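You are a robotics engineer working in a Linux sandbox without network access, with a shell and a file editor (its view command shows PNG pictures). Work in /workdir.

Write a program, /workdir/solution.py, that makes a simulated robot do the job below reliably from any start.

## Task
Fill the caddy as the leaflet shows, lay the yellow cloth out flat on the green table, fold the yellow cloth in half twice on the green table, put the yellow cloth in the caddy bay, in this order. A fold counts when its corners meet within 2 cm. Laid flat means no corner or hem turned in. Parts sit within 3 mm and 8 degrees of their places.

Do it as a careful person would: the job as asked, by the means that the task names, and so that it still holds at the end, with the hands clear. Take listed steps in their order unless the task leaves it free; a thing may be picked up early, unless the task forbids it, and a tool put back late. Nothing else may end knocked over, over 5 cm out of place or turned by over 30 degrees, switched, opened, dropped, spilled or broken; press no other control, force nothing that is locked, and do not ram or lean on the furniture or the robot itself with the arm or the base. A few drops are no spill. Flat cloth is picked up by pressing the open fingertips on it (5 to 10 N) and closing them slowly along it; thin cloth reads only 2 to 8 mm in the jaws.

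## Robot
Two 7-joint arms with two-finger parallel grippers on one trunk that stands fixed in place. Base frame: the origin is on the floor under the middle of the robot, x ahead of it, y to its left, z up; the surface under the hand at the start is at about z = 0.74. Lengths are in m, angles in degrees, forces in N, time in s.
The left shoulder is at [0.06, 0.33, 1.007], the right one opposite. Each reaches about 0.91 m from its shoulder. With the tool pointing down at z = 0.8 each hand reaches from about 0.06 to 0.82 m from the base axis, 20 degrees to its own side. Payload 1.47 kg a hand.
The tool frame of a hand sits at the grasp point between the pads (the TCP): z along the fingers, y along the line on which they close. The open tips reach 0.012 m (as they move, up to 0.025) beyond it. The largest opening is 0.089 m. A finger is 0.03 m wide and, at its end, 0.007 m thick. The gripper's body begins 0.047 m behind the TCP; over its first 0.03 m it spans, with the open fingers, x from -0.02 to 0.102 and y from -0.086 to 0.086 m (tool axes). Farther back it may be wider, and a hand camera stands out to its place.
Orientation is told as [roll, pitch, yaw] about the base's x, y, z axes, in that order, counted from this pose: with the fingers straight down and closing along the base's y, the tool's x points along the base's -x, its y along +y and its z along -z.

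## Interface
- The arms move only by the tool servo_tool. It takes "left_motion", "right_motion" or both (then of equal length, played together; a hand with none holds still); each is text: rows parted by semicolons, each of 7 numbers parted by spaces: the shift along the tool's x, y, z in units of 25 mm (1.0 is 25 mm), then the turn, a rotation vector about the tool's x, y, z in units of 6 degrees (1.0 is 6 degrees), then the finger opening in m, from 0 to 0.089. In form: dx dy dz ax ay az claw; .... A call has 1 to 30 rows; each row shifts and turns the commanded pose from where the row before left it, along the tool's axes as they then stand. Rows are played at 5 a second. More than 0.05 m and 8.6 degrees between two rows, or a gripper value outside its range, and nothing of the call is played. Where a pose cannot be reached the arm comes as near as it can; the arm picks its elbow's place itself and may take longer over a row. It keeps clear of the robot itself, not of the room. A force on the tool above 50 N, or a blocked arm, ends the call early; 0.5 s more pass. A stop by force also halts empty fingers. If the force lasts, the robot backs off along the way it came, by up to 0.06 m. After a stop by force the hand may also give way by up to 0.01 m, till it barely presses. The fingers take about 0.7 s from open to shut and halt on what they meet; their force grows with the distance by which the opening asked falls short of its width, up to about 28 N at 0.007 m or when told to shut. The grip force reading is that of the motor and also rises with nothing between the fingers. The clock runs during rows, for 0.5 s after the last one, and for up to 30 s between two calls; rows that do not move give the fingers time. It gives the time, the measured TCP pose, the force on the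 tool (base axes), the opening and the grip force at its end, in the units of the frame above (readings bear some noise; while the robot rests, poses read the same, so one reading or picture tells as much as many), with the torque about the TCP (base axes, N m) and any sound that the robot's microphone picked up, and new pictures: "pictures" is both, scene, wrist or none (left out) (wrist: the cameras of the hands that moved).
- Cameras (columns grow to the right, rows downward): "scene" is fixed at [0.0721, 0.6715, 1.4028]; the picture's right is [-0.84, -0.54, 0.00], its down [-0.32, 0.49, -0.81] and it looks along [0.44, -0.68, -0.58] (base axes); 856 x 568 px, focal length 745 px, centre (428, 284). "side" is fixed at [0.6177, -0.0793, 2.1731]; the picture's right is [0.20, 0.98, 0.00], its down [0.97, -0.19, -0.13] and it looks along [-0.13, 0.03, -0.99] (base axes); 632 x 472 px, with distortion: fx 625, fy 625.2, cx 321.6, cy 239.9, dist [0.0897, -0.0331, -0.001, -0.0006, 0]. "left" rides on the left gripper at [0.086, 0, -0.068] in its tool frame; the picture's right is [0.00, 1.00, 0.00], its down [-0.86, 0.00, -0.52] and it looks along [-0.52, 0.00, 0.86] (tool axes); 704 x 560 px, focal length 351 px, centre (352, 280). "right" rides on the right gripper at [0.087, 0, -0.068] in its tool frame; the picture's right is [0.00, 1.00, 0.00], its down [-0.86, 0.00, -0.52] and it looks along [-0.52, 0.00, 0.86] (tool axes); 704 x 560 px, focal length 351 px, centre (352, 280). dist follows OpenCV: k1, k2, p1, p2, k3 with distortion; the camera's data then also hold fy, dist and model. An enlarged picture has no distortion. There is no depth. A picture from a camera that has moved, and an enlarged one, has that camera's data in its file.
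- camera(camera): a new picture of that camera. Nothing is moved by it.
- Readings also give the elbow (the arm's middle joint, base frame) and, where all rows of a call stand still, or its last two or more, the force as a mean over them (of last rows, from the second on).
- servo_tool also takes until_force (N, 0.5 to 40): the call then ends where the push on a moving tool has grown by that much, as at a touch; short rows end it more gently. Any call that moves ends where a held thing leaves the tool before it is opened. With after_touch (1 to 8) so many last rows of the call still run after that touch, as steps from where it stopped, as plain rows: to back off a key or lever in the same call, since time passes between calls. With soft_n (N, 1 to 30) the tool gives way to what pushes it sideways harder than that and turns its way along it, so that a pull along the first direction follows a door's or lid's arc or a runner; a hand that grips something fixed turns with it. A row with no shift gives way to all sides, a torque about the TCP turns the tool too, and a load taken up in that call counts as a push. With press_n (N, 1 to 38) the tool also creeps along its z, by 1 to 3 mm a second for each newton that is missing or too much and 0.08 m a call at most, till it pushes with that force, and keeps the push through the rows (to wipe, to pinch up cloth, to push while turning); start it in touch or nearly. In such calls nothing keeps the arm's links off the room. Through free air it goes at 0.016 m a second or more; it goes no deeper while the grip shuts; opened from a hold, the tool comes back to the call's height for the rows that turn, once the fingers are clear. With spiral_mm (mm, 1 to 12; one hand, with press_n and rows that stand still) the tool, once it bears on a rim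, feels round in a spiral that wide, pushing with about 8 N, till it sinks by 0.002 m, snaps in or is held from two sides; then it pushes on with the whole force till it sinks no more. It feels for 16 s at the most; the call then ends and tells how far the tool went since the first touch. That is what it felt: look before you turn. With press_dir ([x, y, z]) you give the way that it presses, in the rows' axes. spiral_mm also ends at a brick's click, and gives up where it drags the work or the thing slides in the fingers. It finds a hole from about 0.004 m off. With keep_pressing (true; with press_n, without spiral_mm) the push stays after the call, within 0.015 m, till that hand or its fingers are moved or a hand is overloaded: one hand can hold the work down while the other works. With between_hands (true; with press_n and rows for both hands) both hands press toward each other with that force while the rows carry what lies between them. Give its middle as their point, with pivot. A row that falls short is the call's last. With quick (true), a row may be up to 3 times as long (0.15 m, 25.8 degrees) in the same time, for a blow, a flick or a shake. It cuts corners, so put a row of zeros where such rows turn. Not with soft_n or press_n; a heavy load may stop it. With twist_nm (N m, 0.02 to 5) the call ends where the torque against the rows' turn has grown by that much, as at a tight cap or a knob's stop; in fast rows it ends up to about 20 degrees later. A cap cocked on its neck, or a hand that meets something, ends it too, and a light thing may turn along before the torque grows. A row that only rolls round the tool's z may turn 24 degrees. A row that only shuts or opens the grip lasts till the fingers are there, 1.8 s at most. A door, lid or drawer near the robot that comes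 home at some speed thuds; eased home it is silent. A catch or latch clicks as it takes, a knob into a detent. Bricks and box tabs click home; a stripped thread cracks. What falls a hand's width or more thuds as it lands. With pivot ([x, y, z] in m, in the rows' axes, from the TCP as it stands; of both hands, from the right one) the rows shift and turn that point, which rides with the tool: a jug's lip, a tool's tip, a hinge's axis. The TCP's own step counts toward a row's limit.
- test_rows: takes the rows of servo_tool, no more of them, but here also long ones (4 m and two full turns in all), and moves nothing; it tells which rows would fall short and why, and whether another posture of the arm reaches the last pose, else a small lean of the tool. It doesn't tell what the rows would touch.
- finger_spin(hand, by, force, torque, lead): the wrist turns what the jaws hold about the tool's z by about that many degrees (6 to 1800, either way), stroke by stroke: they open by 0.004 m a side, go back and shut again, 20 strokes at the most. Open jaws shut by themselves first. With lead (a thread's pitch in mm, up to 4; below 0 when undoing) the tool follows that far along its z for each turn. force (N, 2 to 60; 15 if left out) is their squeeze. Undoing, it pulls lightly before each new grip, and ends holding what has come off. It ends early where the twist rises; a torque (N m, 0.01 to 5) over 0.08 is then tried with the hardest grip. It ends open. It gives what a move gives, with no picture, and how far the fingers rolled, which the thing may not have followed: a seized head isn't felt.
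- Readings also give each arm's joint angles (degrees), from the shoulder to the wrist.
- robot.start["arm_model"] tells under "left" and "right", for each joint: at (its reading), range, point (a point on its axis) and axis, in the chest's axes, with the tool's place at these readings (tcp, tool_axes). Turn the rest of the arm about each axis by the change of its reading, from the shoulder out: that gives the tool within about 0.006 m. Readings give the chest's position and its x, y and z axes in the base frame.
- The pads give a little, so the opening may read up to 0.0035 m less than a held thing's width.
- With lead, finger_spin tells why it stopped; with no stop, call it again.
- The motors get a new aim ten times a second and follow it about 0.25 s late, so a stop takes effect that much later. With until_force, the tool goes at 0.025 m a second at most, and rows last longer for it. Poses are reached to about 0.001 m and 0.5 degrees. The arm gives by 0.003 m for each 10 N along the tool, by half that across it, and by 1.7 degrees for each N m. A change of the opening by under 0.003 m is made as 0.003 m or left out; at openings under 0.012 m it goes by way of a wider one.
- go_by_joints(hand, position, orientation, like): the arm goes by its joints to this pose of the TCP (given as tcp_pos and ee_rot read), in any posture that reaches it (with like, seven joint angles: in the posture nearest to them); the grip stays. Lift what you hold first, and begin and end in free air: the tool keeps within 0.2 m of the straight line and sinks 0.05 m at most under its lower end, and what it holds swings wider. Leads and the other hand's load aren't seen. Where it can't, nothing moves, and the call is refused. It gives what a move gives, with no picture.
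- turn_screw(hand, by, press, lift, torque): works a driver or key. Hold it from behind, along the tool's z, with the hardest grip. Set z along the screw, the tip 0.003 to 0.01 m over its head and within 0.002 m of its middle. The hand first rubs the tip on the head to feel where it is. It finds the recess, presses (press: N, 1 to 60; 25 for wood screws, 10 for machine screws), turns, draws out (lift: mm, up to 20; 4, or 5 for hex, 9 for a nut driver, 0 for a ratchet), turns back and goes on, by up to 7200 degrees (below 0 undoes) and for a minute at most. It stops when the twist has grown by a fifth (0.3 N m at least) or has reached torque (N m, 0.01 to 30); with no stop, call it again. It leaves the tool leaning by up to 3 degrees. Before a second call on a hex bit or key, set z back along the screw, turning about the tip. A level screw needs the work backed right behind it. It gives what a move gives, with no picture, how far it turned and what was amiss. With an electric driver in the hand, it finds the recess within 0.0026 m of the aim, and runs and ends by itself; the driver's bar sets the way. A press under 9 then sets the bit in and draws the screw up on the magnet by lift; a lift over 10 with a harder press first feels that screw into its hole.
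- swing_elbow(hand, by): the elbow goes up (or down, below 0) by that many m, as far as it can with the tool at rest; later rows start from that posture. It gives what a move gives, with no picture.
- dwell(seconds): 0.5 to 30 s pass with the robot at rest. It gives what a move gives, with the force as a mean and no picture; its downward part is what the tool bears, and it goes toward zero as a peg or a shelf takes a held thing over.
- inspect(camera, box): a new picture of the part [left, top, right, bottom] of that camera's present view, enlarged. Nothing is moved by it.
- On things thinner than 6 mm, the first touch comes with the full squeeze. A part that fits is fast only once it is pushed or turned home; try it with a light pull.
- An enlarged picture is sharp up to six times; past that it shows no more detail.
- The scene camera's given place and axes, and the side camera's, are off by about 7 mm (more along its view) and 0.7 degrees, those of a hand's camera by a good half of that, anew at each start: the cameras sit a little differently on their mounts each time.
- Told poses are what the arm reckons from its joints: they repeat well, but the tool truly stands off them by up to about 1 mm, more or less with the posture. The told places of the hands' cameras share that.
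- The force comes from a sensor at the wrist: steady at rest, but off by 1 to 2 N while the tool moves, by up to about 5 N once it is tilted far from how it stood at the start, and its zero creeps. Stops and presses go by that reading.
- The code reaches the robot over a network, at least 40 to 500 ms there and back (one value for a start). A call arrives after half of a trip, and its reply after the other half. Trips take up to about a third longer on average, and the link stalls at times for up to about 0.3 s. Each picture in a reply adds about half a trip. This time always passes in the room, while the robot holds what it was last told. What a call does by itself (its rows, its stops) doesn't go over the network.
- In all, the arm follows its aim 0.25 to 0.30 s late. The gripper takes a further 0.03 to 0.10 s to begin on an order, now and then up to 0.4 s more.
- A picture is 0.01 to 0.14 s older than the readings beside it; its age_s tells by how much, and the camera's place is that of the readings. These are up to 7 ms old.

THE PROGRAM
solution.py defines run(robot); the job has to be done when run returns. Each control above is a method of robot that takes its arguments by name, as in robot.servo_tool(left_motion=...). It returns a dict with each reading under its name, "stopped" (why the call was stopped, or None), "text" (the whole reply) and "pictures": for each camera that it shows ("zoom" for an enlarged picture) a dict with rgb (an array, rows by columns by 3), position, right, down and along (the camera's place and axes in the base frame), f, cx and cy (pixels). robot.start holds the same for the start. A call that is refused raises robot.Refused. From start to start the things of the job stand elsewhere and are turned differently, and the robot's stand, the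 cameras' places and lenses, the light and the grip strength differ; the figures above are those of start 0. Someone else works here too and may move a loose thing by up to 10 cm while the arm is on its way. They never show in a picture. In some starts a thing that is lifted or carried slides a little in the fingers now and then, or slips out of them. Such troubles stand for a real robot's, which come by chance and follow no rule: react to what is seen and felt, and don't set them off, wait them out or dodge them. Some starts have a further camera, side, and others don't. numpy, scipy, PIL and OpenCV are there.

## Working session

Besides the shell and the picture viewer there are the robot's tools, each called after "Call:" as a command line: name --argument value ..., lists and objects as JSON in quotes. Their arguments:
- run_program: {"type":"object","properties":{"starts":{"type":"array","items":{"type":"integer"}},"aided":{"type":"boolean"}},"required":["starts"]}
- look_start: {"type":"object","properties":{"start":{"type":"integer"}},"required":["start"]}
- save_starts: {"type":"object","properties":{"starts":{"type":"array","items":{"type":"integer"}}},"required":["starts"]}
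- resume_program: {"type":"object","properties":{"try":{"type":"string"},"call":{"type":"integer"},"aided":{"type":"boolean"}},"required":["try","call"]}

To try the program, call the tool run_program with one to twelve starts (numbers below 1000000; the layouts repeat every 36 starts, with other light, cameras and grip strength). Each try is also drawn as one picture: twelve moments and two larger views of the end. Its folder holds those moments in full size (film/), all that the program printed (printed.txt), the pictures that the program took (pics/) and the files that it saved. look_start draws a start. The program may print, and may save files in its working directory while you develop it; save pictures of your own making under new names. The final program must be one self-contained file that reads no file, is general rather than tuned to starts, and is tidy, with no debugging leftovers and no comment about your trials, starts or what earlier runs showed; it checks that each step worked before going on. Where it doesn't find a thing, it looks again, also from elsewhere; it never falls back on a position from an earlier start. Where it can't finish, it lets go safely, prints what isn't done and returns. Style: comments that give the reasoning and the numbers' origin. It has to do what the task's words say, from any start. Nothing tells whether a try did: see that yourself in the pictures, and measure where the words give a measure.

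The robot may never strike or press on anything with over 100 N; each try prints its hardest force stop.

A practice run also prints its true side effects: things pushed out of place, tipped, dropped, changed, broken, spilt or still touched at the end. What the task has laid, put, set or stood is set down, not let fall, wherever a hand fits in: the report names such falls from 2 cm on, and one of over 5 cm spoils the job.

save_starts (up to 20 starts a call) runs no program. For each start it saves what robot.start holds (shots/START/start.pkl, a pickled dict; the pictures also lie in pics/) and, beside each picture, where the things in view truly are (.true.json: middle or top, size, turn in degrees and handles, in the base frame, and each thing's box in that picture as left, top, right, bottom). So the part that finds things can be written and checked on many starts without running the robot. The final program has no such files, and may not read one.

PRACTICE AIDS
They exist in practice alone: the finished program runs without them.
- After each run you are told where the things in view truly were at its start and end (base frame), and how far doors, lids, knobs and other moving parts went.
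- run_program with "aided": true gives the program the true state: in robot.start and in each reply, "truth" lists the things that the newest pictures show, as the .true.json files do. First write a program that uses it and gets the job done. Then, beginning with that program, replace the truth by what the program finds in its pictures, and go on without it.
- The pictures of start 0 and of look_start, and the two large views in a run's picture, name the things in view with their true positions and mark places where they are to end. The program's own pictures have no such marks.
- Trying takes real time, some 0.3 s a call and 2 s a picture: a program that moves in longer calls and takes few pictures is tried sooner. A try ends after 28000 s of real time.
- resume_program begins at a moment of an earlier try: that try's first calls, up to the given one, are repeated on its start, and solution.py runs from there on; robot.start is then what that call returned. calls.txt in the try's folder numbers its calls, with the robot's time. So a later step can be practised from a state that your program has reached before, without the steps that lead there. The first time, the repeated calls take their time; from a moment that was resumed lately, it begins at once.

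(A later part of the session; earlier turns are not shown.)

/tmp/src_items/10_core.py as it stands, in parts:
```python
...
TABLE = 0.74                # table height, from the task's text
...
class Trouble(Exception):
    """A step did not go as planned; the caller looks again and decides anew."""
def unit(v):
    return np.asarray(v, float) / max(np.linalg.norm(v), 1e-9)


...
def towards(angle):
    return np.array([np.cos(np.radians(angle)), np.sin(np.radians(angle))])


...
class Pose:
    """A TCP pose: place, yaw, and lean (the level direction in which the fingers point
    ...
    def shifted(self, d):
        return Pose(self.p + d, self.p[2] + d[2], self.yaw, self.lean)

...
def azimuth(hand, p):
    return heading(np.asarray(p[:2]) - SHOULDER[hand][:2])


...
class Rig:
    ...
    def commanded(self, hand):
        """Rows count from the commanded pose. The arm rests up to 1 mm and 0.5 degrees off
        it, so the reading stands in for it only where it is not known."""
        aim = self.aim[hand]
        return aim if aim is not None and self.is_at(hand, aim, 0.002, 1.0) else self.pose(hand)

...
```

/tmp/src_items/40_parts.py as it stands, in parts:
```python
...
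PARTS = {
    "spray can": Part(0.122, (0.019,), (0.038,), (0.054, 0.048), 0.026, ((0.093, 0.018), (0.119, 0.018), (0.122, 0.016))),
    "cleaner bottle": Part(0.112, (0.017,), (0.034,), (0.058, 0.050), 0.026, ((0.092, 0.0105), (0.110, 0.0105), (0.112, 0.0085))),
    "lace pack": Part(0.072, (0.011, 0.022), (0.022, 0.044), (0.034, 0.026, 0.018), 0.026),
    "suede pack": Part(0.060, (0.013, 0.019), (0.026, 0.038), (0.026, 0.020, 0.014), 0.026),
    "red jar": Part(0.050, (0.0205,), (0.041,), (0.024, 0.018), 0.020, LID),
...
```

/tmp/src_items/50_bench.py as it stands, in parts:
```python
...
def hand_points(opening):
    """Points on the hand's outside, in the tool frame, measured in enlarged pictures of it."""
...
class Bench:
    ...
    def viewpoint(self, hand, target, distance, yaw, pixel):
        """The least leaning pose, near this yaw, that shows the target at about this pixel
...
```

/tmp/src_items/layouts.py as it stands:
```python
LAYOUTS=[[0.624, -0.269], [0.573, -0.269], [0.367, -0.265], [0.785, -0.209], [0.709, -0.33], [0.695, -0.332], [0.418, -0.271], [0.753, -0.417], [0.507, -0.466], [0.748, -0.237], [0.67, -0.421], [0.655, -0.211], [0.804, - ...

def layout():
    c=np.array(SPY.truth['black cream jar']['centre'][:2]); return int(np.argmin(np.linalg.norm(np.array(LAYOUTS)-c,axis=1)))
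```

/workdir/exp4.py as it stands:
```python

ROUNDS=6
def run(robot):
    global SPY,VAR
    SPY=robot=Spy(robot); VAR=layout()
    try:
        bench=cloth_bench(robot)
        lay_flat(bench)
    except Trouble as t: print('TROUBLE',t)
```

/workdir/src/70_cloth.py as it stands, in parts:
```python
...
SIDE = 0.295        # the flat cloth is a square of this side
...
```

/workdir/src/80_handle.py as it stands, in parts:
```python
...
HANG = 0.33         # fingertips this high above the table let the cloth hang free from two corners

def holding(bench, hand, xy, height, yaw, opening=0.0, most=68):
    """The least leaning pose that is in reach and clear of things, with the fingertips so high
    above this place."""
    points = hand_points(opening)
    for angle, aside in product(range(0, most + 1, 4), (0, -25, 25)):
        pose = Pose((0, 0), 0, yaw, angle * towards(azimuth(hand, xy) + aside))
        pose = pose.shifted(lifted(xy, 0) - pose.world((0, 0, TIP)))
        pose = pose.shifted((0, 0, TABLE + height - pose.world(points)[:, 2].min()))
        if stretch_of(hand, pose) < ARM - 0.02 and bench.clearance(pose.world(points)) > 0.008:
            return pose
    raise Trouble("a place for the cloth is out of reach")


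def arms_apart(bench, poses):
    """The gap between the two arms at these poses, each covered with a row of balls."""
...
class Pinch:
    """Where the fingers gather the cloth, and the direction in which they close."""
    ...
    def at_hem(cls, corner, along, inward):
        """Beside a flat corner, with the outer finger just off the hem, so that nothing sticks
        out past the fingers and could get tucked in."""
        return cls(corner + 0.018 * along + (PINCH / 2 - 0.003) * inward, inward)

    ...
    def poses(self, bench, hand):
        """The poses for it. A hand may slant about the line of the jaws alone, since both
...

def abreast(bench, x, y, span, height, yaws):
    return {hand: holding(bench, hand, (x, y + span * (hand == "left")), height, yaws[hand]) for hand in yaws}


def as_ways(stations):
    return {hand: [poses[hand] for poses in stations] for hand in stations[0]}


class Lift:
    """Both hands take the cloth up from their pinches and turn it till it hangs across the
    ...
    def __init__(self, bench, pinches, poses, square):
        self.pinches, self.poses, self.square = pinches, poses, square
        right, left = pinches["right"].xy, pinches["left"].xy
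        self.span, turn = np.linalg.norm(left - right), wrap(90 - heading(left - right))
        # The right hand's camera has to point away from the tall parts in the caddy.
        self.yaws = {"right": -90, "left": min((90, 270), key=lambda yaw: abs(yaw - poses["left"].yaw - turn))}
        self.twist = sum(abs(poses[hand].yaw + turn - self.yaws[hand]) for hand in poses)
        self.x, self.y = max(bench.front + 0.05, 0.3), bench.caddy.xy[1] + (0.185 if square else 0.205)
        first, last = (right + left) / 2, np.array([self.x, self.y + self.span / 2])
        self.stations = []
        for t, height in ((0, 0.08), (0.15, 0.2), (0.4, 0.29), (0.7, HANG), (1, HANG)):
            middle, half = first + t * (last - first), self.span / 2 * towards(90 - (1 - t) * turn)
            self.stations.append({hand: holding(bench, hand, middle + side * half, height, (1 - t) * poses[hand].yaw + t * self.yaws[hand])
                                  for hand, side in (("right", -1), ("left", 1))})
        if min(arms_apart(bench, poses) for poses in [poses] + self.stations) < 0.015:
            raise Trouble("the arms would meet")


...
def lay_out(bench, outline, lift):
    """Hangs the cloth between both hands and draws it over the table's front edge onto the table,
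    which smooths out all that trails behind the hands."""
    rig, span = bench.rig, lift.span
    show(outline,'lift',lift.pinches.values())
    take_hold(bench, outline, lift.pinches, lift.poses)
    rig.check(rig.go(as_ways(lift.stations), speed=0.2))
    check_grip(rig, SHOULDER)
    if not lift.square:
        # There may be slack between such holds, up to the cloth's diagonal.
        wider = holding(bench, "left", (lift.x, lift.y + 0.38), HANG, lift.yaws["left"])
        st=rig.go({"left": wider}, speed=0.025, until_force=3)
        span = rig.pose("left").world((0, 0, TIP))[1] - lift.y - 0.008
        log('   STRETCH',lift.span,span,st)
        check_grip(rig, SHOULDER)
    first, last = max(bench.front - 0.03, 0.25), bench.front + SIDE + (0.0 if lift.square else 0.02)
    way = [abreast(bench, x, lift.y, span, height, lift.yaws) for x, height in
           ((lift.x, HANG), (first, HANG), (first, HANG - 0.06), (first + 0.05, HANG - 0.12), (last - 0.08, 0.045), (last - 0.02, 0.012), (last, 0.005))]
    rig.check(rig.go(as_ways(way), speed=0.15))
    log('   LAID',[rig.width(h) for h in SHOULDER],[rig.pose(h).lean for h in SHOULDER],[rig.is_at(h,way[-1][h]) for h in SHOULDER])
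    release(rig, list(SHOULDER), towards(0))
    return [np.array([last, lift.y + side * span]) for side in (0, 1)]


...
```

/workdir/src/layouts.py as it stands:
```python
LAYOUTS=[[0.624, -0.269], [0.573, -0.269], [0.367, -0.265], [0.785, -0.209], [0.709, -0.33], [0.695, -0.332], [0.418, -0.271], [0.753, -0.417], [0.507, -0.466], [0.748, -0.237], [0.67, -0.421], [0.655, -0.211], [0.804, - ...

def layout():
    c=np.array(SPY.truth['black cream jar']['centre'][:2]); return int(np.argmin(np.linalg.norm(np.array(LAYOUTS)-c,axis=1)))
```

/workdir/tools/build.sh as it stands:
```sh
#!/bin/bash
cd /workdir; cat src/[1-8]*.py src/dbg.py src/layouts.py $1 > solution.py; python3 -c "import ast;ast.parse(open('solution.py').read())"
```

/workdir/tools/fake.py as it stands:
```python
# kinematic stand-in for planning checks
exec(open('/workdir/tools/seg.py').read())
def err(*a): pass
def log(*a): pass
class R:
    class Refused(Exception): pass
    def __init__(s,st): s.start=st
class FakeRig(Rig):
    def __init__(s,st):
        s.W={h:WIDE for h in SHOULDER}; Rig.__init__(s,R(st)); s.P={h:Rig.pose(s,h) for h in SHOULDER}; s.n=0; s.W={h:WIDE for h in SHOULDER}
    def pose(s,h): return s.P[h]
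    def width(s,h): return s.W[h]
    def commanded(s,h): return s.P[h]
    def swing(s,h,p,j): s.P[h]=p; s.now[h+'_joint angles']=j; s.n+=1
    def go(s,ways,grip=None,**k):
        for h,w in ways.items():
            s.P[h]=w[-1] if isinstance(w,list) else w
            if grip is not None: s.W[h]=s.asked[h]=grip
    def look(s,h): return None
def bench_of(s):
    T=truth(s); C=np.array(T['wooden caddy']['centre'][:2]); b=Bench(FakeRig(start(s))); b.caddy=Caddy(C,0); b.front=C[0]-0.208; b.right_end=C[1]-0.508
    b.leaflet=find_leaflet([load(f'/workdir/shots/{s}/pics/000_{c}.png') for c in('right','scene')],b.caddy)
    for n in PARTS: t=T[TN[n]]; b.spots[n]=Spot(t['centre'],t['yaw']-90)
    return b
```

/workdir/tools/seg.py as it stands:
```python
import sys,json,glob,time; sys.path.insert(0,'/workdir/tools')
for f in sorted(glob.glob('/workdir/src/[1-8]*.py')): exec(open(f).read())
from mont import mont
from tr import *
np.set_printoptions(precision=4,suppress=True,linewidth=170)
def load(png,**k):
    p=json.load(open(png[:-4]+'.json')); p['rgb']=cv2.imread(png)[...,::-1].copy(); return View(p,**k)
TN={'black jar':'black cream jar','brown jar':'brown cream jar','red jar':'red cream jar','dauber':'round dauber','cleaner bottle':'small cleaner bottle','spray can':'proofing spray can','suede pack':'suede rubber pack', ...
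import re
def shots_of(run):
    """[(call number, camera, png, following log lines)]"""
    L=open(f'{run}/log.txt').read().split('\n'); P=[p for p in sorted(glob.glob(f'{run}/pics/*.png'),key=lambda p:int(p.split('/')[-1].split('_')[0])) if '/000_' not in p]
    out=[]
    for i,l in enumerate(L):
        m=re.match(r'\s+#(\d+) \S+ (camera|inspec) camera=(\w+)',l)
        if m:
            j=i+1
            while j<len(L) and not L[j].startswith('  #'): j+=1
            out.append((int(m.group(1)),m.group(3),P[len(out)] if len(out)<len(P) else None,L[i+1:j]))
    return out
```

```bash
cd /workdir; cat > /tmp/p.py <<'E'
exec(open('/workdir/tools/fake.py').read())
for s in range(36):
    b=bench_of(s); b.stowed=set(PARTS); b.spots={}; C=b.caddy.xy; t=time.time()
    n=b.front+0.025; y=C[1]+0.167
    P={'right':Pinch.at_hem(np.array([n,y]),np.array([0,1.]),np.array([1.,0])),'left':Pinch.at_hem(np.array([n,y+SIDE]),np.array([0,-1.]),np.array([1.,0]))}
    out=[]
    for ps in product(P['right'].poses(b,'right'),P['left'].poses(b,'left')):
        try: L=Lift(b,P,dict(zip(('right','left'),ps)),True); out.append(round(L.twist))
        except Trouble as e: out.append(str(e)[:8])
    r=[]
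    for sq,span in((1,0.26),(0,0.2)):
        first, last = max(b.front - 0.03, 0.25), b.front + SIDE + (0.0 if sq else 0.02)
        try:
            way=[abreast(b,x,C[1]+(0.185 if sq else 0.205),span,h,{'right':-90,'left':270}) for x,h in ((first, HANG), (first, HANG - 0.06), (first + 0.05, HANG - 0.12), (last - 0.08, 0.045), (last - 0.02, 0.012), (last, 0.005))]
            r.append([(round(np.linalg.norm(w['right'].lean)),round(np.linalg.norm(w['left'].lean)),round(1000*max(-1,arms_apart(b,w)))) for w in (way[0],way[2],way[-1])])
        except Trouble as e: r.append(str(e))
    print(s,C.round(2),out,r,'%.1f'%(time.time()-t), b.viewpoint('left',np.array([b.front+.18,C[1]+.33,TABLE]),0.44,180,(352,185)).lean.round())
E
python3 /tmp/p.py
```

```text
0 [ 0.48 -0.06] ['the arms', 180, 'the arms', 0] [[(0, 0, 73), (0, 0, 73), (0, 0, 73)], [(0, 0, 13), (0, 0, 13), (4, 0, 18)]] 0.1 [ 0. -0.]
1 [0.43 0.09] [180, 180, 'the arms', 0] [[(8, 0, 55), (0, 0, 63), (12, 0, 91)], [(12, 0, 35), (4, 0, 20), (20, 0, 46)]] 0.1 [0. 0.]
2 [ 0.53 -0.01] ['the arms', 180, 'the arms', 0] [[(0, 0, 73), (0, 0, 73), (12, 0, 88)], [(0, 0, 13), (0, 0, 13), (20, 0, 41)]] 0.1 [ 0. -0.]
3 [0.53 0.04] [180, 180, 'the arms', 0] [[(0, 0, 73), (0, 0, 73), (20, 0, 101)], [(4, 0, 20), (0, 0, 13), (28, 0, 57)]] 0.1 [0. 0.]
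4 [ 0.48 -0.06] ['the arms', 180, 'the arms', 0] [[(0, 0, 73), (0, 0, 73), (0, 0, 73)], [(0, 0, 13), (0, 0, 13), (4, 0, 18)]] 0.1 [ 0. -0.]
5 [ 0.58 -0.06] ['the arms', 180, 'the arms', 0] [[(0, 0, 73), (0, 0, 73), (12, 0, 87)], [(0, 0, 13), (0, 0, 13), (20, 0, 39)]] 0.1 [ 0. -0.]
6 [ 0.53 -0.06] ['the arms', 180, 'the arms', 0] [[(0, 0, 73), (0, 0, 73), (4, 0, 77)], [(0, 0, 13), (0, 0, 13), (12, 0, 28)]] 0.1 [ 0. -0.]
7 [ 0.58 -0.06] ['the arms', 180, 'the arms', 0] [[(0, 0, 73), (0, 0, 73), (12, 0, 87)], [(0, 0, 13), (0, 0, 13), (20, 0, 39)]] 0.1 [ 0. -0.]
8 [ 0.53 -0.11] ['the arms', 180, 'the arms', 0] [[(0, 0, 73), (0, 0, 73), (0, 0, 73)], [(0, 0, 13), (0, 0, 13), (4, 0, 17)]] 0.1 [ 0. -0.]
9 [ 0.58 -0.06] ['the arms', 180, 'the arms', 0] [[(0, 0, 73), (0, 0, 73), (12, 0, 87)], [(0, 0, 13), (0, 0, 13), (20, 0, 39)]] 0.1 [ 0. -0.]
10 [ 0.53 -0.11] ['the arms', 180, 'the arms', 0] [[(0, 0, 73), (0, 0, 73), (0, 0, 73)], [(0, 0, 13), (0, 0, 13), (4, 0, 17)]] 0.1 [ 0. -0.]
11 [ 0.53 -0.01] ['the arms', 180, 'the arms', 0] [[(0, 0, 73), (0, 0, 73), (12, 0, 88)], [(0, 0, 13), (0, 0, 13), (20, 0, 41)]] 0.1 [ 0. -0.]
12 [ 0.53 -0.11] ['the arms', 180, 'the arms', 0] [[(0, 0, 73), (0, 0, 73), (0, 0, 73)], [(0, 0, 13), (0, 0, 13), (4, 0, 17)]] 0.1 [ 0. -0.]
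13 [ 0.53 -0.01] ['the arms', 180, 'the arms', 0] [[(0, 0, 73), (0, 0, 73), (12, 0, 88)], [(0, 0, 13), (0, 0, 13), (20, 0, 41)]] 0.1 [ 0. -0.]
14 [ 0.53 -0.01] ['the arms', 180, 'the arms', 0] [[(0, 0, 73), (0, 0, 73), (12, 0, 88)], [(0, 0, 13), (0, 0, 13), (20, 0, 41)]] 0.1 [ 0. -0.]
15 [ 0.53 -0.01] ['the arms', 180, 'the arms', 0] [[(0, 0, 73), (0, 0, 73), (12, 0, 88)], [(0, 0, 13), (0, 0, 13), (20, 0, 41)]] 0.1 [ 0. -0.]
16 [ 0.43 -0.01] ['the arms', 180, 'the arms', 0] [[(0, 0, 73), (0, 0, 73), (0, 0, 73)], [(0, 0, 13), (0, 0, 13), (4, 0, 18)]] 0.1 [ 0. -0.]
17 [ 0.48 -0.06] ['the arms', 180, 'the arms', 0] [[(0, 0, 73), (0, 0, 73), (0, 0, 73)], [(0, 0, 13), (0, 0, 13), (4, 0, 18)]] 0.1 [ 0. -0.]
18 [ 0.58 -0.11] ['the arms', 180, 'the arms', 0] [[(0, 0, 73), (0, 0, 73), (8, 0, 81)], [(0, 0, 13), (0, 0, 13), (12, 0, 26)]] 0.1 [ 0. -0.]
19 [ 0.53 -0.06] ['the arms', 180, 'the arms', 0] [[(0, 0, 73), (0, 0, 73), (4, 0, 77)], [(0, 0, 13), (0, 0, 13), (12, 0, 28)]] 0.1 [ 0. -0.]
20 [ 0.53 -0.16] ['the arms', 180, 'the arms', 0] [[(0, 0, 73), (0, 0, 73), (0, 0, 73)], [(0, 0, 13), (0, 0, 13), (0, 0, 13)]] 0.1 [ 0. -0.]
21 [ 0.48 -0.16] ['the arms', 180, 'the arms', 0] [[(0, 0, 73), (0, 0, 73), (0, 0, 73)], [(0, 0, 13), (0, 0, 13), (0, 0, 13)]] 0.1 [ 0. -0.]
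22 [ 0.63 -0.31] ['the arms', 180, 'the arms', 0] [[(0, 0, 73), (0, 0, 73), (0, 0, 73)], [(0, 0, 13), (0, 0, 13), (4, 4, 17)]] 0.1 [ 4. -2.]
23 [0.53 0.04] [180, 180, 'the arms', 0] [[(0, 0, 73), (0, 0, 73), (20, 0, 101)], [(4, 0, 20), (0, 0, 13), (28, 0, 57)]] 0.1 [0. 0.]
24 [0.53 0.04] [180, 180, 'the arms', 0] [[(0, 0, 73), (0, 0, 73), (20, 0, 101)], [(4, 0, 20), (0, 0, 13), (28, 0, 57)]] 0.1 [0. 0.]
25 [ 0.58 -0.16] ['the arms', 180, 'the arms', 0] [[(0, 0, 73), (0, 0, 73), (0, 0, 73)], [(0, 0, 13), (0, 0, 13), (8, 0, 21)]] 0.1 [ 0. -0.]
26 [ 0.53 -0.01] ['the arms', 180, 'the arms', 0] [[(0, 0, 73), (0, 0, 73), (12, 0, 88)], [(0, 0, 13), (0, 0, 13), (20, 0, 41)]] 0.1 [ 0. -0.]
27 [ 0.48 -0.06] ['the arms', 180, 'the arms', 0] [[(0, 0, 73), (0, 0, 73), (0, 0, 73)], [(0, 0, 13), (0, 0, 13), (4, 0, 18)]] 0.1 [ 0. -0.]
28 [ 0.48 -0.01] ['the arms', 180, 'the arms', 0] [[(0, 0, 73), (0, 0, 73), (4, 0, 78)], [(0, 0, 13), (0, 0, 13), (12, 0, 30)]] 0.1 [ 0. -0.]
29 [ 0.53 -0.21] ['the arms', 180, 'the arms', 0] [[(0, 0, 73), (0, 0, 73), (0, 0, 73)], [(0, 0, 13), (0, 0, 13), (0, 0, 13)]] 0.1 [ 0. -0.]
30 [ 0.48 -0.06] ['the arms', 180, 'the arms', 0] [[(0, 0, 73), (0, 0, 73), (0, 0, 73)], [(0, 0, 13), (0, 0, 13), (4, 0, 18)]] 0.1 [ 0. -0.]
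31 [ 0.63 -0.06] ['the arms', 180, 'the arms', 0] [[(0, 0, 73), (0, 0, 73), (24, 0, 102)], [(0, 0, 13), (0, 0, 13), (32, 0, 56)]] 0.1 [ 0. -0.]
32 [ 0.63 -0.01] [180, 180, 'the arms', 0] [[(0, 0, 73), (0, 0, 73), (32, 0, 115)], [(4, 0, 19), (0, 0, 13), (52, 0, 55)]] 0.1 [ 0. -0.]
33 [ 0.53 -0.01] ['the arms', 180, 'the arms', 0] [[(0, 0, 73), (0, 0, 73), (12, 0, 88)], [(0, 0, 13), (0, 0, 13), (20, 0, 41)]] 0.1 [ 0. -0.]
34 [ 0.58 -0.01] ['the arms', 180, 'the arms', 0] [[(0, 0, 73), (0, 0, 73), (20, 0, 99)], [(0, 0, 13), (0, 0, 13), (28, 0, 53)]] 0.1 [ 0. -0.]
35 [ 0.43 -0.01] ['the arms', 180, 'the arms', 0] [[(0, 0, 73), (0, 0, 73), (0, 0, 73)], [(0, 0, 13), (0, 0, 13), (4, 0, 18)]] 0.1 [ 0. -0.]
```

```bash
cd /workdir; python3 - <<'E'
s=open('src/80_handle.py').read()
s=s.replace('''def holding(bench, hand, xy, height, yaw, opening=0.0, most=68):
    """The least leaning pose that is in reach and clear of things, with the fingertips so high
    above this place."""
    points = hand_points(opening)
    for angle, aside in product(range(0, most + 1, 4), (0, -25, 25)):
        pose = Pose((0, 0), 0, yaw, angle * towards(azimuth(hand, xy) + aside))
''','''def holding(bench, hand, xy, height, yaw, lean=(0, 0)):
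    """The pose with the fingertips so high above this place that is in reach and clear of
    things, leaning out no more than it has to."""
    points = hand_points(0.0)
    for angle, aside in product(range(0, 69, 4), (0, -25, 25)):
        pose = Pose((0, 0), 0, yaw, lean + angle * towards(azimuth(hand, xy) + aside))
''')
a=s.index('def abreast'); b=s.index('def as_ways')
s=s[:a]+'''def abreast(bench, right, across, height, yaws):
    """Poses for both hands, the left one so far across from the right one. Under 0.22 m apart
    the left hand leans away from the right one's camera."""
    away = unit(across) * np.clip(450 * (0.22 - np.linalg.norm(across)), 0, 30)
    return {"right": holding(bench, "right", right, height, yaws["right"]),
            "left": holding(bench, "left", np.add(right, across), height, yaws["left"], -away)}


'''+s[b:]
s=s.replace('''            middle, half = first + t * (last - first), self.span / 2 * towards(90 - (1 - t) * turn)
            self.stations.append({hand: holding(bench, hand, middle + side * half, height, (1 - t) * poses[hand].yaw + t * self.yaws[hand])
                                  for hand, side in (("right", -1), ("left", 1))})
''','''            across = self.span * towards(90 - (1 - t) * turn)
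            yaws = {hand: (1 - t) * poses[hand].yaw + t * self.yaws[hand] for hand in poses}
            self.stations.append(abreast(bench, first + t * (last - first) - across / 2, across, height, yaws))
''')
s=s.replace("abreast(bench, x, lift.y, span, height, lift.yaws)","abreast(bench, (x, lift.y), (0, span), height, lift.yaws)")
s=s.replace('''        wider = holding(bench, "left", (lift.x, lift.y + 0.38), HANG, lift.yaws["left"])
''','''        wider = rig.commanded("left").shifted((0, 0.38 - span, 0))
''')
s=s.replace("< 0.015:\n            raise Trouble(\"the arms would meet\")","< 0.01:\n            raise Trouble(\"the arms would meet\")")
open('src/80_handle.py','w').write(s)
E
tools/build.sh exp4.py
```

```text
(no output)
```

Call:
run_program --starts '[0,1,3,6,10,13,17,20,22,27,31,32]' --aided true

```text
start 0: the program ran to its end; ended at 271 s after 135 calls; force stops 0; side effects: none; picture: runs/014_start0/film.png
truly, at the start (base frame, m): black cream jar middle [0.624, -0.269, 0.765], turned 148.0 degrees; brown cream jar middle [0.366, -0.242, 0.765], turned 126.0 degrees; red cream jar middle [0.53, -0.237, 0.765], turned -140.0 degrees; round dauber middle [0.543, -0.324, 0.775], turned -176.0 degrees; small cleaner bottle middle [0.306, -0.398, 0.796], turned -63.0 degrees; proofing spray can middle [0.452, -0.28, 0.801], turned -170.0 degrees; suede rubber pack middle [0.471, -0.421, 0.77], turned 37.0 degrees; lace pack middle [0.381, -0.323, 0.776], turned -64.0 degrees; yellow cloth middle [0.435, 0.275, 0.761], its own corners [[0.502, 0.338, 0.75], [0.496, 0.23, 0.741], [0.489, 0.199, 0.741], [0.344, 0.357, 0.741]], 23% lying open; green table top [0.62, 0.08, 0.74], turned -90.0 degrees; caddy bay top [0.422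, -0.06, 0.746], turned -90.0 degrees; wooden caddy middle [0.48, -0.06, 0.758], turned -90.0 degrees
truly, at the end (base frame, m): black cream jar middle [0.624, -0.269, 0.765], turned 148.0 degrees; brown cream jar middle [0.366, -0.242, 0.765], turned 126.0 degrees; red cream jar middle [0.53, -0.237, 0.765], turned -140.0 degrees; round dauber middle [0.543, -0.324, 0.775], turned -176.0 degrees; small cleaner bottle middle [0.306, -0.398, 0.796], turned -63.0 degrees; proofing spray can middle [0.452, -0.28, 0.801], turned -170.0 degrees; suede rubber pack middle [0.471, -0.421, 0.77], turned 37.0 degrees; lace pack middle [0.381, -0.323, 0.776], turned -64.0 degrees; yellow cloth middle [0.54, 0.24, 0.745], its own corners [[0.546, 0.165, 0.742], [0.618, 0.425, 0.741], [0.363, 0.295, 0.741], [0.53, 0.135, 0.745]], 70% lying open; green table top [0.62, 0.08, 0.74], turned -90.0 degrees; caddy bay top [0.422, -0.06, 0.746], turned -90.0 degrees; wooden caddy middle [0.48, -0.06, 0.758], turned -90.0 degrees; leaflet middle [0.82, -0.129, 0.873], turned -96.0 degrees
23 68 62 79 74 ! the cloth is not in the  72 ! stopped in row 2 (left h TROUBLE it did not come to lie flat

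start 1: the program ran to its end; ended at 175 s after 103 calls; force stops 0; side effects: none; picture: runs/014_start1/film.png
truly, at the start (base frame, m): black cream jar middle [0.573, -0.269, 0.765], turned -172.0 degrees; brown cream jar middle [0.263, -0.174, 0.765], turned 69.0 degrees; red cream jar middle [0.678, -0.154, 0.765], turned 44.0 degrees; round dauber middle [0.604, -0.112, 0.775], turned 142.0 degrees; small cleaner bottle middle [0.417, -0.19, 0.796], turned -79.0 degrees; proofing spray can middle [0.48, -0.108, 0.801], turned 58.0 degrees; suede rubber pack middle [0.312, -0.285, 0.77], turned -115.0 degrees; lace pack middle [0.336, -0.128, 0.776], turned -49.0 degrees; yellow cloth middle [0.51, 0.366, 0.76], its own corners [[0.557, 0.44, 0.741], [0.567, 0.345, 0.741], [0.588, 0.327, 0.741], [0.411, 0.407, 0.741]], 21% lying open; green table top [0.57, 0.23, 0.74], turned -90.0 degrees; caddy bay top [0.373, 0.09, 0.746], turned -90.0 degrees; wooden caddy middle [0.43, 0.09, 0.758], turned -90.0 degrees; leaflet middle [0.763, 0.126, 0.873], turned -92.0 degrees
truly, at the end (base frame, m): black cream jar middle [0.573, -0.269, 0.765], turned -172.0 degrees; brown cream jar middle [0.263, -0.174, 0.765], turned 69.0 degrees; red cream jar middle [0.678, -0.154, 0.765], turned 44.0 degrees; round dauber middle [0.604, -0.112, 0.775], turned 142.0 degrees; small cleaner bottle middle [0.417, -0.19, 0.796], turned -79.0 degrees; proofing spray can middle [0.48, -0.108, 0.801], turned 58.0 degrees; suede rubber pack middle [0.312, -0.285, 0.77], turned -115.0 degrees; lace pack middle [0.336, -0.128, 0.776], turned -49.0 degrees; yellow cloth middle [0.351, 0.55, 0.751], its own corners [[0.388, 0.73, 0.741], [0.396, 0.46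, 0.763], [0.315, 0.4, 0.741], [0.338, 0.554, 0.741]], 36% lying open; green table top [0.57, 0.23, 0.74], turned -90.0 degrees; caddy bay top [0.373, 0.09, 0.746], turned -90.0 degrees
21 ! the cloth is not where i 21 50 38 53 44 TROUBLE it did not come to lie flat

start 3: the program ran to its end; ended at 168 s after 104 calls; force stops 0; side effects: none; picture: runs/014_start3/film.png
truly, at the start (base frame, m): black cream jar middle [0.785, -0.209, 0.765], turned 72.0 degrees; brown cream jar middle [0.391, -0.19, 0.765], turned -124.0 degrees; red cream jar middle [0.455, -0.28, 0.765], turned 36.0 degrees; round dauber middle [0.661, -0.313, 0.775], turned -100.0 degrees; small cleaner bottle middle [0.661, -0.138, 0.796], turned -85.0 degrees; proofing spray can middle [0.466, -0.183, 0.801], turned 43.0 degrees; suede rubber pack middle [0.584, -0.277, 0.77], turned -149.0 degrees; lace pack middle [0.601, -0.185, 0.776], turned 95.0 degrees; yellow cloth middle [0.6, 0.43, 0.759], its own corners [[0.675, 0.483, 0.744], [0.644, 0.382, 0.742], [0.642, 0.367, 0.742], [0.534, 0.533, 0.741]], 22% lying open; green table top [0.67, 0.18, 0.74], turned -90.0 degrees; caddy bay top [0.473, 0.04, 0.746], turned -90.0 degrees; wooden caddy middle [0.53, 0.04, 0.758], turned -90.0 degrees
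truly, at the end (base frame, m): black cream jar middle [0.785, -0.209, 0.765], turned 72.0 degrees; brown cream jar middle [0.391, -0.19, 0.765], turned -124.0 degrees; red cream jar middle [0.455, -0.28, 0.765], turned 36.0 degrees; round dauber middle [0.661, -0.313, 0.775], turned -100.0 degrees; small cleaner bottle middle [0.661, -0.138, 0.796], turned -85.0 degrees; proofing spray can middle [0.466, -0.183, 0.801], turned 43.0 degrees; suede rubber pack middle [0.584, -0.277, 0.77], turned -149.0 degrees; lace pack middle [0.601, -0.185, 0.776], turned 95.0 degrees; yellow cloth middle [0.488, 0.582, 0.75], its own corners [[0.459, 0.464, 0.744], [0.409, 0.712, 0.741], [0.384, 0.673, 0.748], [0.437, 0.462, 0.757]], 44% lying open; green table top [0.67, 0.18, 0.74], turned -90.0 degrees; caddy bay top [0.473, 0.04, 0.746], turned -90.0 degrees
22 31 ! the cloth is not in the  32 ! the cloth is not in the  31 44 45 TROUBLE it did not come to lie flat

start 6: the program ran to its end; ended at 232 s after 140 calls; force stops 0; side effects: none; picture: runs/014_start6/film.png
truly, at the start (base frame, m): black cream jar middle [0.418, -0.271, 0.765], turned 148.0 degrees; brown cream jar middle [0.678, -0.32, 0.765], turned -176.0 degrees; red cream jar middle [0.332, -0.266, 0.765], turned 14.0 degrees; round dauber middle [0.433, -0.364, 0.775], turned 174.0 degrees; small cleaner bottle middle [0.49, -0.225, 0.796], turned 109.0 degrees; proofing spray can middle [0.497, -0.42, 0.801], turned 29.0 degrees; suede rubber pack middle [0.715, -0.374, 0.77], turned -177.0 degrees; lace pack middle [0.56, -0.242, 0.776], turned -108.0 degrees; yellow cloth middle [0.539, 0.249, 0.762], its own corners [[0.585, 0.314, 0.755], [0.585, 0.235, 0.742],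 [0.622, 0.224, 0.76], [0.417, 0.285, 0.741]], 20% lying open; green table top [0.67, 0.08, 0.74], turned -90.0 degrees; caddy bay top [0.472, -0.06, 0.746], turned -90.0 degrees; wooden caddy middle [0.53, -0.06, 0.758], turned -90.0 degrees; leaflet middle [0.848, -0.035, 0.873], turned -84.0 degrees
truly, at the end (base frame, m): black cream jar middle [0.418, -0.271, 0.765], turned 148.0 degrees; brown cream jar middle [0.678, -0.32, 0.765], turned -176.0 degrees; red cream jar middle [0.332, -0.266, 0.765], turned 14.0 degrees; round dauber middle [0.433, -0.364, 0.775], turned 174.0 degrees; small cleaner bottle middle [0.49, -0.225, 0.796], turned 109.0 degrees; proofing spray can middle [0.497, -0.42, 0.801], turned 29.0 degrees; suede rubber pack middle [0.715, -0.374, 0.77], turned -177.0 degrees; lace pack middle [0.56, -0.242, 0.776], turned -108.0 degrees; yellow cloth middle [0.532, 0.264, 0.742], its own corners [[0.625, 0.407, 0.748], [0.632, 0.159, 0.755], [0.389, 0.119, 0.741], [0.445, 0.355, 0.741]], 90% lying open; green table top [0.67, 0.08, 0.74], turned -90.0 degrees; caddy bay top [0.472, -0.06, 0.746], turned -90.0 degrees; wooden caddy middle [0.53, -0.06, 0.758], turned -90.0 degrees; leaflet middle [0.848, -0.035, 0.873], turned -84.0 degrees
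20 39 41 55 73 88 TROUBLE it did not come to lie flat

start 10: the program ran to its end; ended at 178 s after 101 calls; force stops 0; side effects: none; picture: runs/014_start10/film.png
truly, at the start (base frame, m): black cream jar middle [0.67, -0.421, 0.765], turned 136.0 degrees; brown cream jar middle [0.455, -0.289, 0.765], turned 56.0 degrees; red cream jar middle [0.367, -0.279, 0.765], turned -143.0 degrees; round dauber middle [0.576, -0.37, 0.775], turned -34.0 degrees; small cleaner bottle middle [0.685, -0.349, 0.796], turned 38.0 degrees; proofing spray can middle [0.499, -0.412, 0.801], turned -108.0 degrees; suede rubber pack middle [0.624, -0.289, 0.77], turned -96.0 degrees; lace pack middle [0.443, -0.351, 0.776], turned -164.0 degrees; yellow cloth middle [0.523, 0.193, 0.76], its own corners [[0.569, 0.258, 0.755], [0.576, 0.184, 0.742], [0.587, 0.166, 0.748], [0.406, 0.228, 0.741]], 21% lying open; green table top [0.67, 0.03, 0.74], turned -90.0 degrees; caddy bay top [0.472, -0.11, 0.746], turned -90.0 degrees; wooden caddy middle [0.53, -0.11, 0.758], turned -90.0 degrees
truly, at the end (base frame, m): black cream jar middle [0.67, -0.421, 0.765], turned 136.0 degrees; brown cream jar middle [0.455, -0.289, 0.765], turned 56.0 degrees; red cream jar middle [0.367, -0.279, 0.765], turned -143.0 degrees; round dauber middle [0.576, -0.37, 0.775], turned -34.0 degrees; small cleaner bottle middle [0.685, -0.349, 0.796], turned 38.0 degrees; proofing spray can middle [0.499, -0.412, 0.801], turned -108.0 degrees; suede rubber pack middle [0.624, -0.289, 0.77], turned -96.0 degrees; lace pack middle [0.443, -0.351, 0.776], turned -164.0 degrees; yellow cloth middle [0.498, 0.198, 0.742], its own corners [[0.354, 0.049, 0.744], [0.647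, 0.056, 0.742], [0.64, 0.345, 0.753], [0.354, 0.341, 0.741]], 98% lying open; green table top [0.67, 0.03, 0.74], turned -90.0 degrees; caddy bay top [0.472, -0.11, 0.746], turned -90.0 degrees; wooden caddy middle [0.53, -0.11, 0.758], turned -90.0 degrees; leaflet middle [0.804, -0.041, 0.873], turned -89.0 degrees
21 38 65 ! the cloth is not in the  72 98

start 13: the program ran to its end; ended at 276 s after 141 calls; force stops 0; side effects: none; picture: runs/014_start13/film.png
truly, at the start (base frame, m): black cream jar middle [0.675, -0.354, 0.765], turned 133.0 degrees; brown cream jar middle [0.365, -0.317, 0.765], turned 121.0 degrees; red cream jar middle [0.713, -0.193, 0.765], turned 169.0 degrees; round dauber middle [0.483, -0.209, 0.775], turned 11.0 degrees; small cleaner bottle middle [0.625, -0.248, 0.796], turned 87.0 degrees; proofing spray can middle [0.54, -0.204, 0.801], turned -109.0 degrees; suede rubber pack middle [0.712, -0.272, 0.77], turned 139.0 degrees; lace pack middle [0.447, -0.347, 0.776], turned -95.0 degrees; yellow cloth middle [0.587, 0.274, 0.761], its own corners [[0.629, 0.354, 0.746], [0.631, 0.264, 0.741], [0.659, 0.259, 0.742], [0.457, 0.281, 0.741]], 20% lying open; green table top [0.67, 0.13, 0.74], turned -90.0 degrees; caddy bay top [0.472, -0.01, 0.746], turned -90.0 degrees; wooden caddy middle [0.53, -0.01, 0.758], turned -90.0 degrees
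truly, at the end (base frame, m): black cream jar middle [0.675, -0.354, 0.765], turned 133.0 degrees; brown cream jar middle [0.365, -0.317, 0.765], turned 121.0 degrees; red cream jar middle [0.713, -0.193, 0.765], turned 169.0 degrees; round dauber middle [0.483, -0.209, 0.775], turned 11.0 degrees; small cleaner bottle middle [0.625, -0.248, 0.796], turned 87.0 degrees; proofing spray can middle [0.54, -0.204, 0.801], turned -109.0 degrees; suede rubber pack middle [0.712, -0.272, 0.77], turned 139.0 degrees; lace pack middle [0.447, -0.347, 0.776], turned -95.0 degrees; yellow cloth middle [0.525, 0.318, 0.743], its own corners [[0.359, 0.196, 0.749], [0.409, 0.476, 0.746], [0.622, 0.446, 0.745], [0.644, 0.16, 0.754]], 89% lying open; green table top [0.67, 0.13, 0.74], turned -90.0 degrees; caddy bay top [0.472, -0.01, 0.746], turned -90.0 degrees; wooden caddy middle [0.53, -0.01, 0.758], turned -90.0 degrees; leaflet middle [0.851, -0.084, 0.873], turned -90.0 degrees
20 49 69 64 80 84 TROUBLE it did not come to lie flat

start 17: the program ran to its end; ended at 252 s after 123 calls; force stops 0; side effects: none; picture: runs/014_start17/film.png
truly, at the start (base frame, m): black cream jar middle [0.503, -0.243, 0.765], turned -11.0 degrees; brown cream jar middle [0.422, -0.291, 0.765], turned -36.0 degrees; red cream jar middle [0.591, -0.249, 0.765], turned 25.0 degrees; round dauber middle [0.486, -0.324, 0.775], turned 177.0 degrees; small cleaner bottle middle [0.637, -0.339, 0.796], turned -95.0 degrees; proofing spray can middle [0.567, -0.323, 0.801], turned 97.0 degrees; suede rubber pack middle [0.602, -0.395, 0.77], turned 178.0 degrees; lace pack middle [0.335, -0.319, 0.776], turned 158.0 degrees; yellow cloth middle [0.557, 0.289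, 0.76], its own corners [[0.64, 0.321, 0.749], [0.589, 0.251, 0.741], [0.604, 0.214, 0.764], [0.499, 0.407, 0.742]], 21% lying open; green table top [0.62, 0.08, 0.74], turned -90.0 degrees; caddy bay top [0.422, -0.06, 0.746], turned -90.0 degrees; wooden caddy middle [0.48, -0.06, 0.758], turned -90.0 degrees
truly, at the end (base frame, m): black cream jar middle [0.503, -0.243, 0.765], turned -11.0 degrees; brown cream jar middle [0.422, -0.291, 0.765], turned -36.0 degrees; red cream jar middle [0.591, -0.249, 0.765], turned 25.0 degrees; round dauber middle [0.486, -0.324, 0.775], turned 177.0 degrees; small cleaner bottle middle [0.637, -0.339, 0.796], turned -95.0 degrees; proofing spray can middle [0.567, -0.323, 0.801], turned 97.0 degrees; suede rubber pack middle [0.602, -0.395, 0.77], turned 178.0 degrees; lace pack middle [0.335, -0.319, 0.776], turned 158.0 degrees; yellow cloth middle [0.463, 0.247, 0.742], its own corners [[0.33, 0.085, 0.741], [0.308, 0.378, 0.747], [0.591, 0.406, 0.754], [0.625, 0.119, 0.741]], 99% lying open; green table top [0.62, 0.08, 0.74], turned -90.0 degrees; caddy bay top [0.422, -0.06, 0.746], turned -90.0 degrees; wooden caddy middle [0.48, -0.06, 0.758], turned -90.0 degrees
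21 53 68 80 88 99

start 20: the program ran to its end; ended at 258 s after 136 calls; force stops 0; side effects: none; picture: runs/014_start20/film.png
truly, at the start (base frame, m): black cream jar middle [0.56, -0.352, 0.765], turned -9.0 degrees; brown cream jar middle [0.556, -0.503, 0.765], turned 106.0 degrees; red cream jar middle [0.459, -0.334, 0.765], turned -16.0 degrees; round dauber middle [0.417, -0.494, 0.775], turned 24.0 degrees; small cleaner bottle middle [0.706, -0.422, 0.796], turned -146.0 degrees; proofing spray can middle [0.489, -0.421, 0.801], turned 152.0 degrees; suede rubber pack middle [0.37, -0.326, 0.77], turned 30.0 degrees; lace pack middle [0.67, -0.355, 0.776], turned 176.0 degrees; yellow cloth middle [0.597, 0.209, 0.762], its own corners [[0.669, 0.246, 0.745], [0.637, 0.163, 0.742], [0.64, 0.132, 0.741], [0.518, 0.297, 0.763]], 20% lying open; green table top [0.67, -0.02, 0.74], turned -90.0 degrees; caddy bay top [0.472, -0.16, 0.746], turned -90.0 degrees; wooden caddy middle [0.53, -0.16, 0.758], turned -90.0 degrees
truly, at the end (base frame, m): black cream jar middle [0.56, -0.352, 0.765], turned -9.0 degrees; brown cream jar middle [0.556, -0.503, 0.765], turned 106.0 degrees; red cream jar middle [0.459, -0.334, 0.765], turned -16.0 degrees; round dauber middle [0.417, -0.494, 0.775], turned 24.0 degrees; small cleaner bottle middle [0.706, -0.422, 0.796], turned -146.0 degrees; proofing spray can middle [0.489, -0.421, 0.801], turned 152.0 degrees; suede rubber pack middle [0.37, -0.326, 0.77], turned 30.0 degrees; lace pack middle [0.67, -0.355, 0.776], turned 176.0 degrees; yellow cloth middle [0.551, 0.169, 0.742], its own corners [[0.689, 0.028, 0.741], [0.405, 0.023, 0.741], [0.409, 0.321, 0.741], [0.689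, 0.312, 0.741]], 95% lying open; green table top [0.67, -0.02, 0.74], turned -90.0 degrees; caddy bay top [0.472, -0.16, 0.746], turned -90.0 degrees; wooden caddy middle [0.53, -0.16, 0.758], turned -90.0 degrees; leaflet middle [0.886, -0.109, 0.873], turned -87.0 degrees
20 51 61 50 91 95 TROUBLE it did not come to lie flat

start 22: the program ran to its end; ended at 259 s after 119 calls; force stops 0; side effects: shine cloth is still touched; picture: runs/014_start22/film.png
truly, at the start (base frame, m): black cream jar middle [0.585, -0.49, 0.765], turned -153.0 degrees; brown cream jar middle [0.725, -0.497, 0.765], turned 105.0 degrees; red cream jar middle [0.623, -0.572, 0.765], turned -126.0 degrees; round dauber middle [0.512, -0.527, 0.775], turned -57.0 degrees; small cleaner bottle middle [0.662, -0.658, 0.796], turned -3.0 degrees; proofing spray can middle [0.822, -0.448, 0.801], turned -92.0 degrees; suede rubber pack middle [0.603, -0.695, 0.77], turned -98.0 degrees; lace pack middle [0.547, -0.618, 0.776], turned 26.0 degrees; yellow cloth middle [0.606, 0.038, 0.762], its own corners [[0.681, 0.099, 0.759], [0.646, -0.002, 0.741], [0.658, -0.017, 0.748], [0.503, 0.117, 0.741]], 21% lying open; green table top [0.77, -0.17, 0.74], turned -90.0 degrees; caddy bay top [0.572, -0.31, 0.746], turned -90.0 degrees; wooden caddy middle [0.63, -0.31, 0.758], turned -90.0 degrees
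truly, at the end (base frame, m): black cream jar middle [0.585, -0.49, 0.765], turned -153.0 degrees; brown cream jar middle [0.725, -0.497, 0.765], turned 105.0 degrees; red cream jar middle [0.623, -0.572, 0.765], turned -126.0 degrees; round dauber middle [0.512, -0.527, 0.775], turned -57.0 degrees; small cleaner bottle middle [0.662, -0.658, 0.796], turned -3.0 degrees; proofing spray can middle [0.822, -0.448, 0.801], turned -92.0 degrees; suede rubber pack middle [0.603, -0.695, 0.77], turned -98.0 degrees; lace pack middle [0.547, -0.618, 0.776], turned 26.0 degrees; yellow cloth middle [0.68, 0.015, 0.749], its own corners [[0.759, -0.107, 0.743], [0.514, -0.078, 0.744], [0.592, 0.094, 0.741], [0.769, 0.081, 0.769]], 57% lying open; green table top [0.77, -0.17, 0.74], turned -90.0 degrees; caddy bay top [0.572, -0.31, 0.746], turned -90.0 degrees; wooden caddy middle [0.63, -0.31, 0.758], turned -90.0 degrees; leaflet middle [0.972, -0.332, 0.873], turned -86.0 degrees
21 34 ! the cloth is not where i 34 ! the cloth is not in the  16 56 56 TROUBLE it did not come to lie flat

start 27: the program ran to its end; ended at 207 s after 126 calls; force stops 0; side effects: none; picture: runs/014_start27/film.png
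truly, at the start (base frame, m): black cream jar middle [0.569, -0.316, 0.765], turned -104.0 degrees; brown cream jar middle [0.371, -0.398, 0.765], turned 4.0 degrees; red cream jar middle [0.652, -0.296, 0.765], turned 5.0 degrees; round dauber middle [0.546, -0.448, 0.775], turned 85.0 degrees; small cleaner bottle middle [0.44, -0.277, 0.796], turned 169.0 degrees; proofing spray can middle [0.529, -0.234, 0.801], turned -114.0 degrees; suede rubber pack middle [0.323, -0.28, 0.77], turned 154.0 degrees; lace pack middle [0.674, -0.214, 0.776], turned 129.0 degrees; yellow cloth middle [0.54, 0.241, 0.763], its own corners [[0.615, 0.282, 0.76], [0.589, 0.194, 0.741], [0.571, 0.159, 0.741], [0.479, 0.334, 0.741]], 22% lying open; green table top [0.62, 0.08, 0.74], turned -90.0 degrees; caddy bay top [0.422, -0.06, 0.746], turned -90.0 degrees; wooden caddy middle [0.48, -0.06, 0.758], turned -90.0 degrees; leaflet middle [0.818, -0.142, 0.873], turned -90.0 degrees
truly, at the end (base frame, m): black cream jar middle [0.569, -0.316, 0.765], turned -104.0 degrees; brown cream jar middle [0.371, -0.398, 0.765], turned 4.0 degrees; red cream jar middle [0.652, -0.296, 0.765], turned 5.0 degrees; round dauber middle [0.546, -0.448, 0.775], turned 85.0 degrees; small cleaner bottle middle [0.44, -0.277, 0.796], turned 169.0 degrees; proofing spray can middle [0.529, -0.234, 0.801], turned -114.0 degrees; suede rubber pack middle [0.323, -0.28, 0.77], turned 154.0 degrees; lace pack middle [0.674, -0.214, 0.776], turned 129.0 degrees; yellow cloth middle [0.455, 0.252, 0.742], its own corners [[0.593, 0.405, 0.753], [0.586, 0.116, 0.754], [0.314, 0.099, 0.741], [0.316, 0.381, 0.753]], 98% lying open; green table top [0.62, 0.08, 0.74], turned -90.0 degrees; caddy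 bay top [0.422, -0.06, 0.746], turned -90.0 degrees; wooden caddy middle [0.48, -0.06, 0.758], turned -90.0 degrees; leaflet middle [0.818, -0.142, 0.873], turned -90.0 degrees
22 38 ! stopped in row 14 (right 19 36 54 88 TROUBLE it did not come to lie flat

start 31: the program ran to its end; ended at 177 s after 105 calls; force stops 0; side effects: none; picture: runs/014_start31/film.png
truly, at the start (base frame, m): black cream jar middle [0.489, -0.364, 0.765], turned 157.0 degrees; brown cream jar middle [0.685, -0.467, 0.765], turned 156.0 degrees; red cream jar middle [0.732, -0.383, 0.765], turned 140.0 degrees; round dauber middle [0.459, -0.245, 0.775], turned -96.0 degrees; small cleaner bottle middle [0.721, -0.265, 0.796], turned -28.0 degrees; proofing spray can middle [0.621, -0.278, 0.801], turned 85.0 degrees; suede rubber pack middle [0.476, -0.304, 0.77], turned 164.0 degrees; lace pack middle [0.911, -0.292, 0.776], turned 176.0 degrees; yellow cloth middle [0.697, 0.337, 0.76], its own corners [[0.737, 0.412, 0.742], [0.731, 0.325, 0.741], [0.757, 0.302, 0.745], [0.569, 0.365, 0.741]], 20% lying open; green table top [0.77, 0.08, 0.74], turned -90.0 degrees; caddy bay top [0.572, -0.06, 0.746], turned -90.0 degrees; wooden caddy middle [0.63, -0.06, 0.758], turned -90.0 degrees
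truly, at the end (base frame, m): black cream jar middle [0.489, -0.364, 0.765], turned 157.0 degrees; brown cream jar middle [0.685, -0.467, 0.765], turned 156.0 degrees; red cream jar middle [0.732, -0.383, 0.765], turned 140.0 degrees; round dauber middle [0.459, -0.245, 0.775], turned -96.0 degrees; small cleaner bottle middle [0.721, -0.265, 0.796], turned -28.0 degrees; proofing spray can middle [0.621, -0.278, 0.801], turned 85.0 degrees; suede rubber pack middle [0.476, -0.304, 0.77], turned 164.0 degrees; lace pack middle [0.911, -0.292, 0.776], turned 176.0 degrees; yellow cloth middle [0.537, 0.412, 0.747], its own corners [[0.437, 0.255, 0.741], [0.618, 0.37, 0.741], [0.596, 0.569, 0.774], [0.542, 0.353, 0.746]], 45% lying open; green table top [0.77, 0.08, 0.74], turned -90.0 degrees; caddy bay top [0.572, -0.06, 0.746], turned -90.0 degrees
20 40 40 49 ! stopped in row 1 (left h 49 53 TROUBLE it did not come to lie flat

start 32: the program ran to its end; ended at 189 s after 103 calls; force stops 0; side effects: none; picture: runs/014_start32/film.png
truly, at the start (base frame, m): black cream jar middle [0.839, -0.334, 0.765], turned 25.0 degrees; brown cream jar middle [0.637, -0.324, 0.765], turned -114.0 degrees; red cream jar middle [0.483, -0.365, 0.765], turned 21.0 degrees; round dauber middle [0.665, -0.235, 0.775], turned 143.0 degrees; small cleaner bottle middle [0.58, -0.211, 0.796], turned 49.0 degrees; proofing spray can middle [0.748, -0.24, 0.801], turned -146.0 degrees; suede rubber pack middle [0.672, -0.407, 0.77], turned -102.0 degrees; lace pack middle [0.5, -0.267, 0.776], turned -67.0 degrees; yellow cloth middle [0.625, 0.32, 0.759], its own corners [[0.703, 0.343, 0.759], [0.649, 0.287, 0.741], [0.668, 0.262, 0.741],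 [0.555, 0.417, 0.741]], 21% lying open; green table top [0.77, 0.13, 0.74], turned -90.0 degrees; caddy bay top [0.572, -0.01, 0.746], turned -90.0 degrees; wooden caddy middle [0.63, -0.01, 0.758], turned -90.0 degrees
truly, at the end (base frame, m): black cream jar middle [0.839, -0.334, 0.765], turned 25.0 degrees; brown cream jar middle [0.637, -0.324, 0.765], turned -114.0 degrees; red cream jar middle [0.483, -0.365, 0.765], turned 21.0 degrees; round dauber middle [0.665, -0.235, 0.775], turned 143.0 degrees; small cleaner bottle middle [0.58, -0.211, 0.796], turned 49.0 degrees; proofing spray can middle [0.748, -0.24, 0.801], turned -146.0 degrees; suede rubber pack middle [0.672, -0.407, 0.77], turned -102.0 degrees; lace pack middle [0.5, -0.267, 0.776], turned -67.0 degrees; yellow cloth middle [0.566, 0.514, 0.746], its own corners [[0.568, 0.535, 0.744], [0.481, 0.391, 0.751], [0.725, 0.458, 0.743], [0.636, 0.57, 0.751]], 54% lying open; green table top [0.77, 0.13, 0.74], turned -90.0 degrees; caddy bay top [0.572, -0.01, 0.746], turned -90.0 degrees
21 40 39 32 43 54 ! the cloth is not in the  TROUBLE it did not come to lie flat
```

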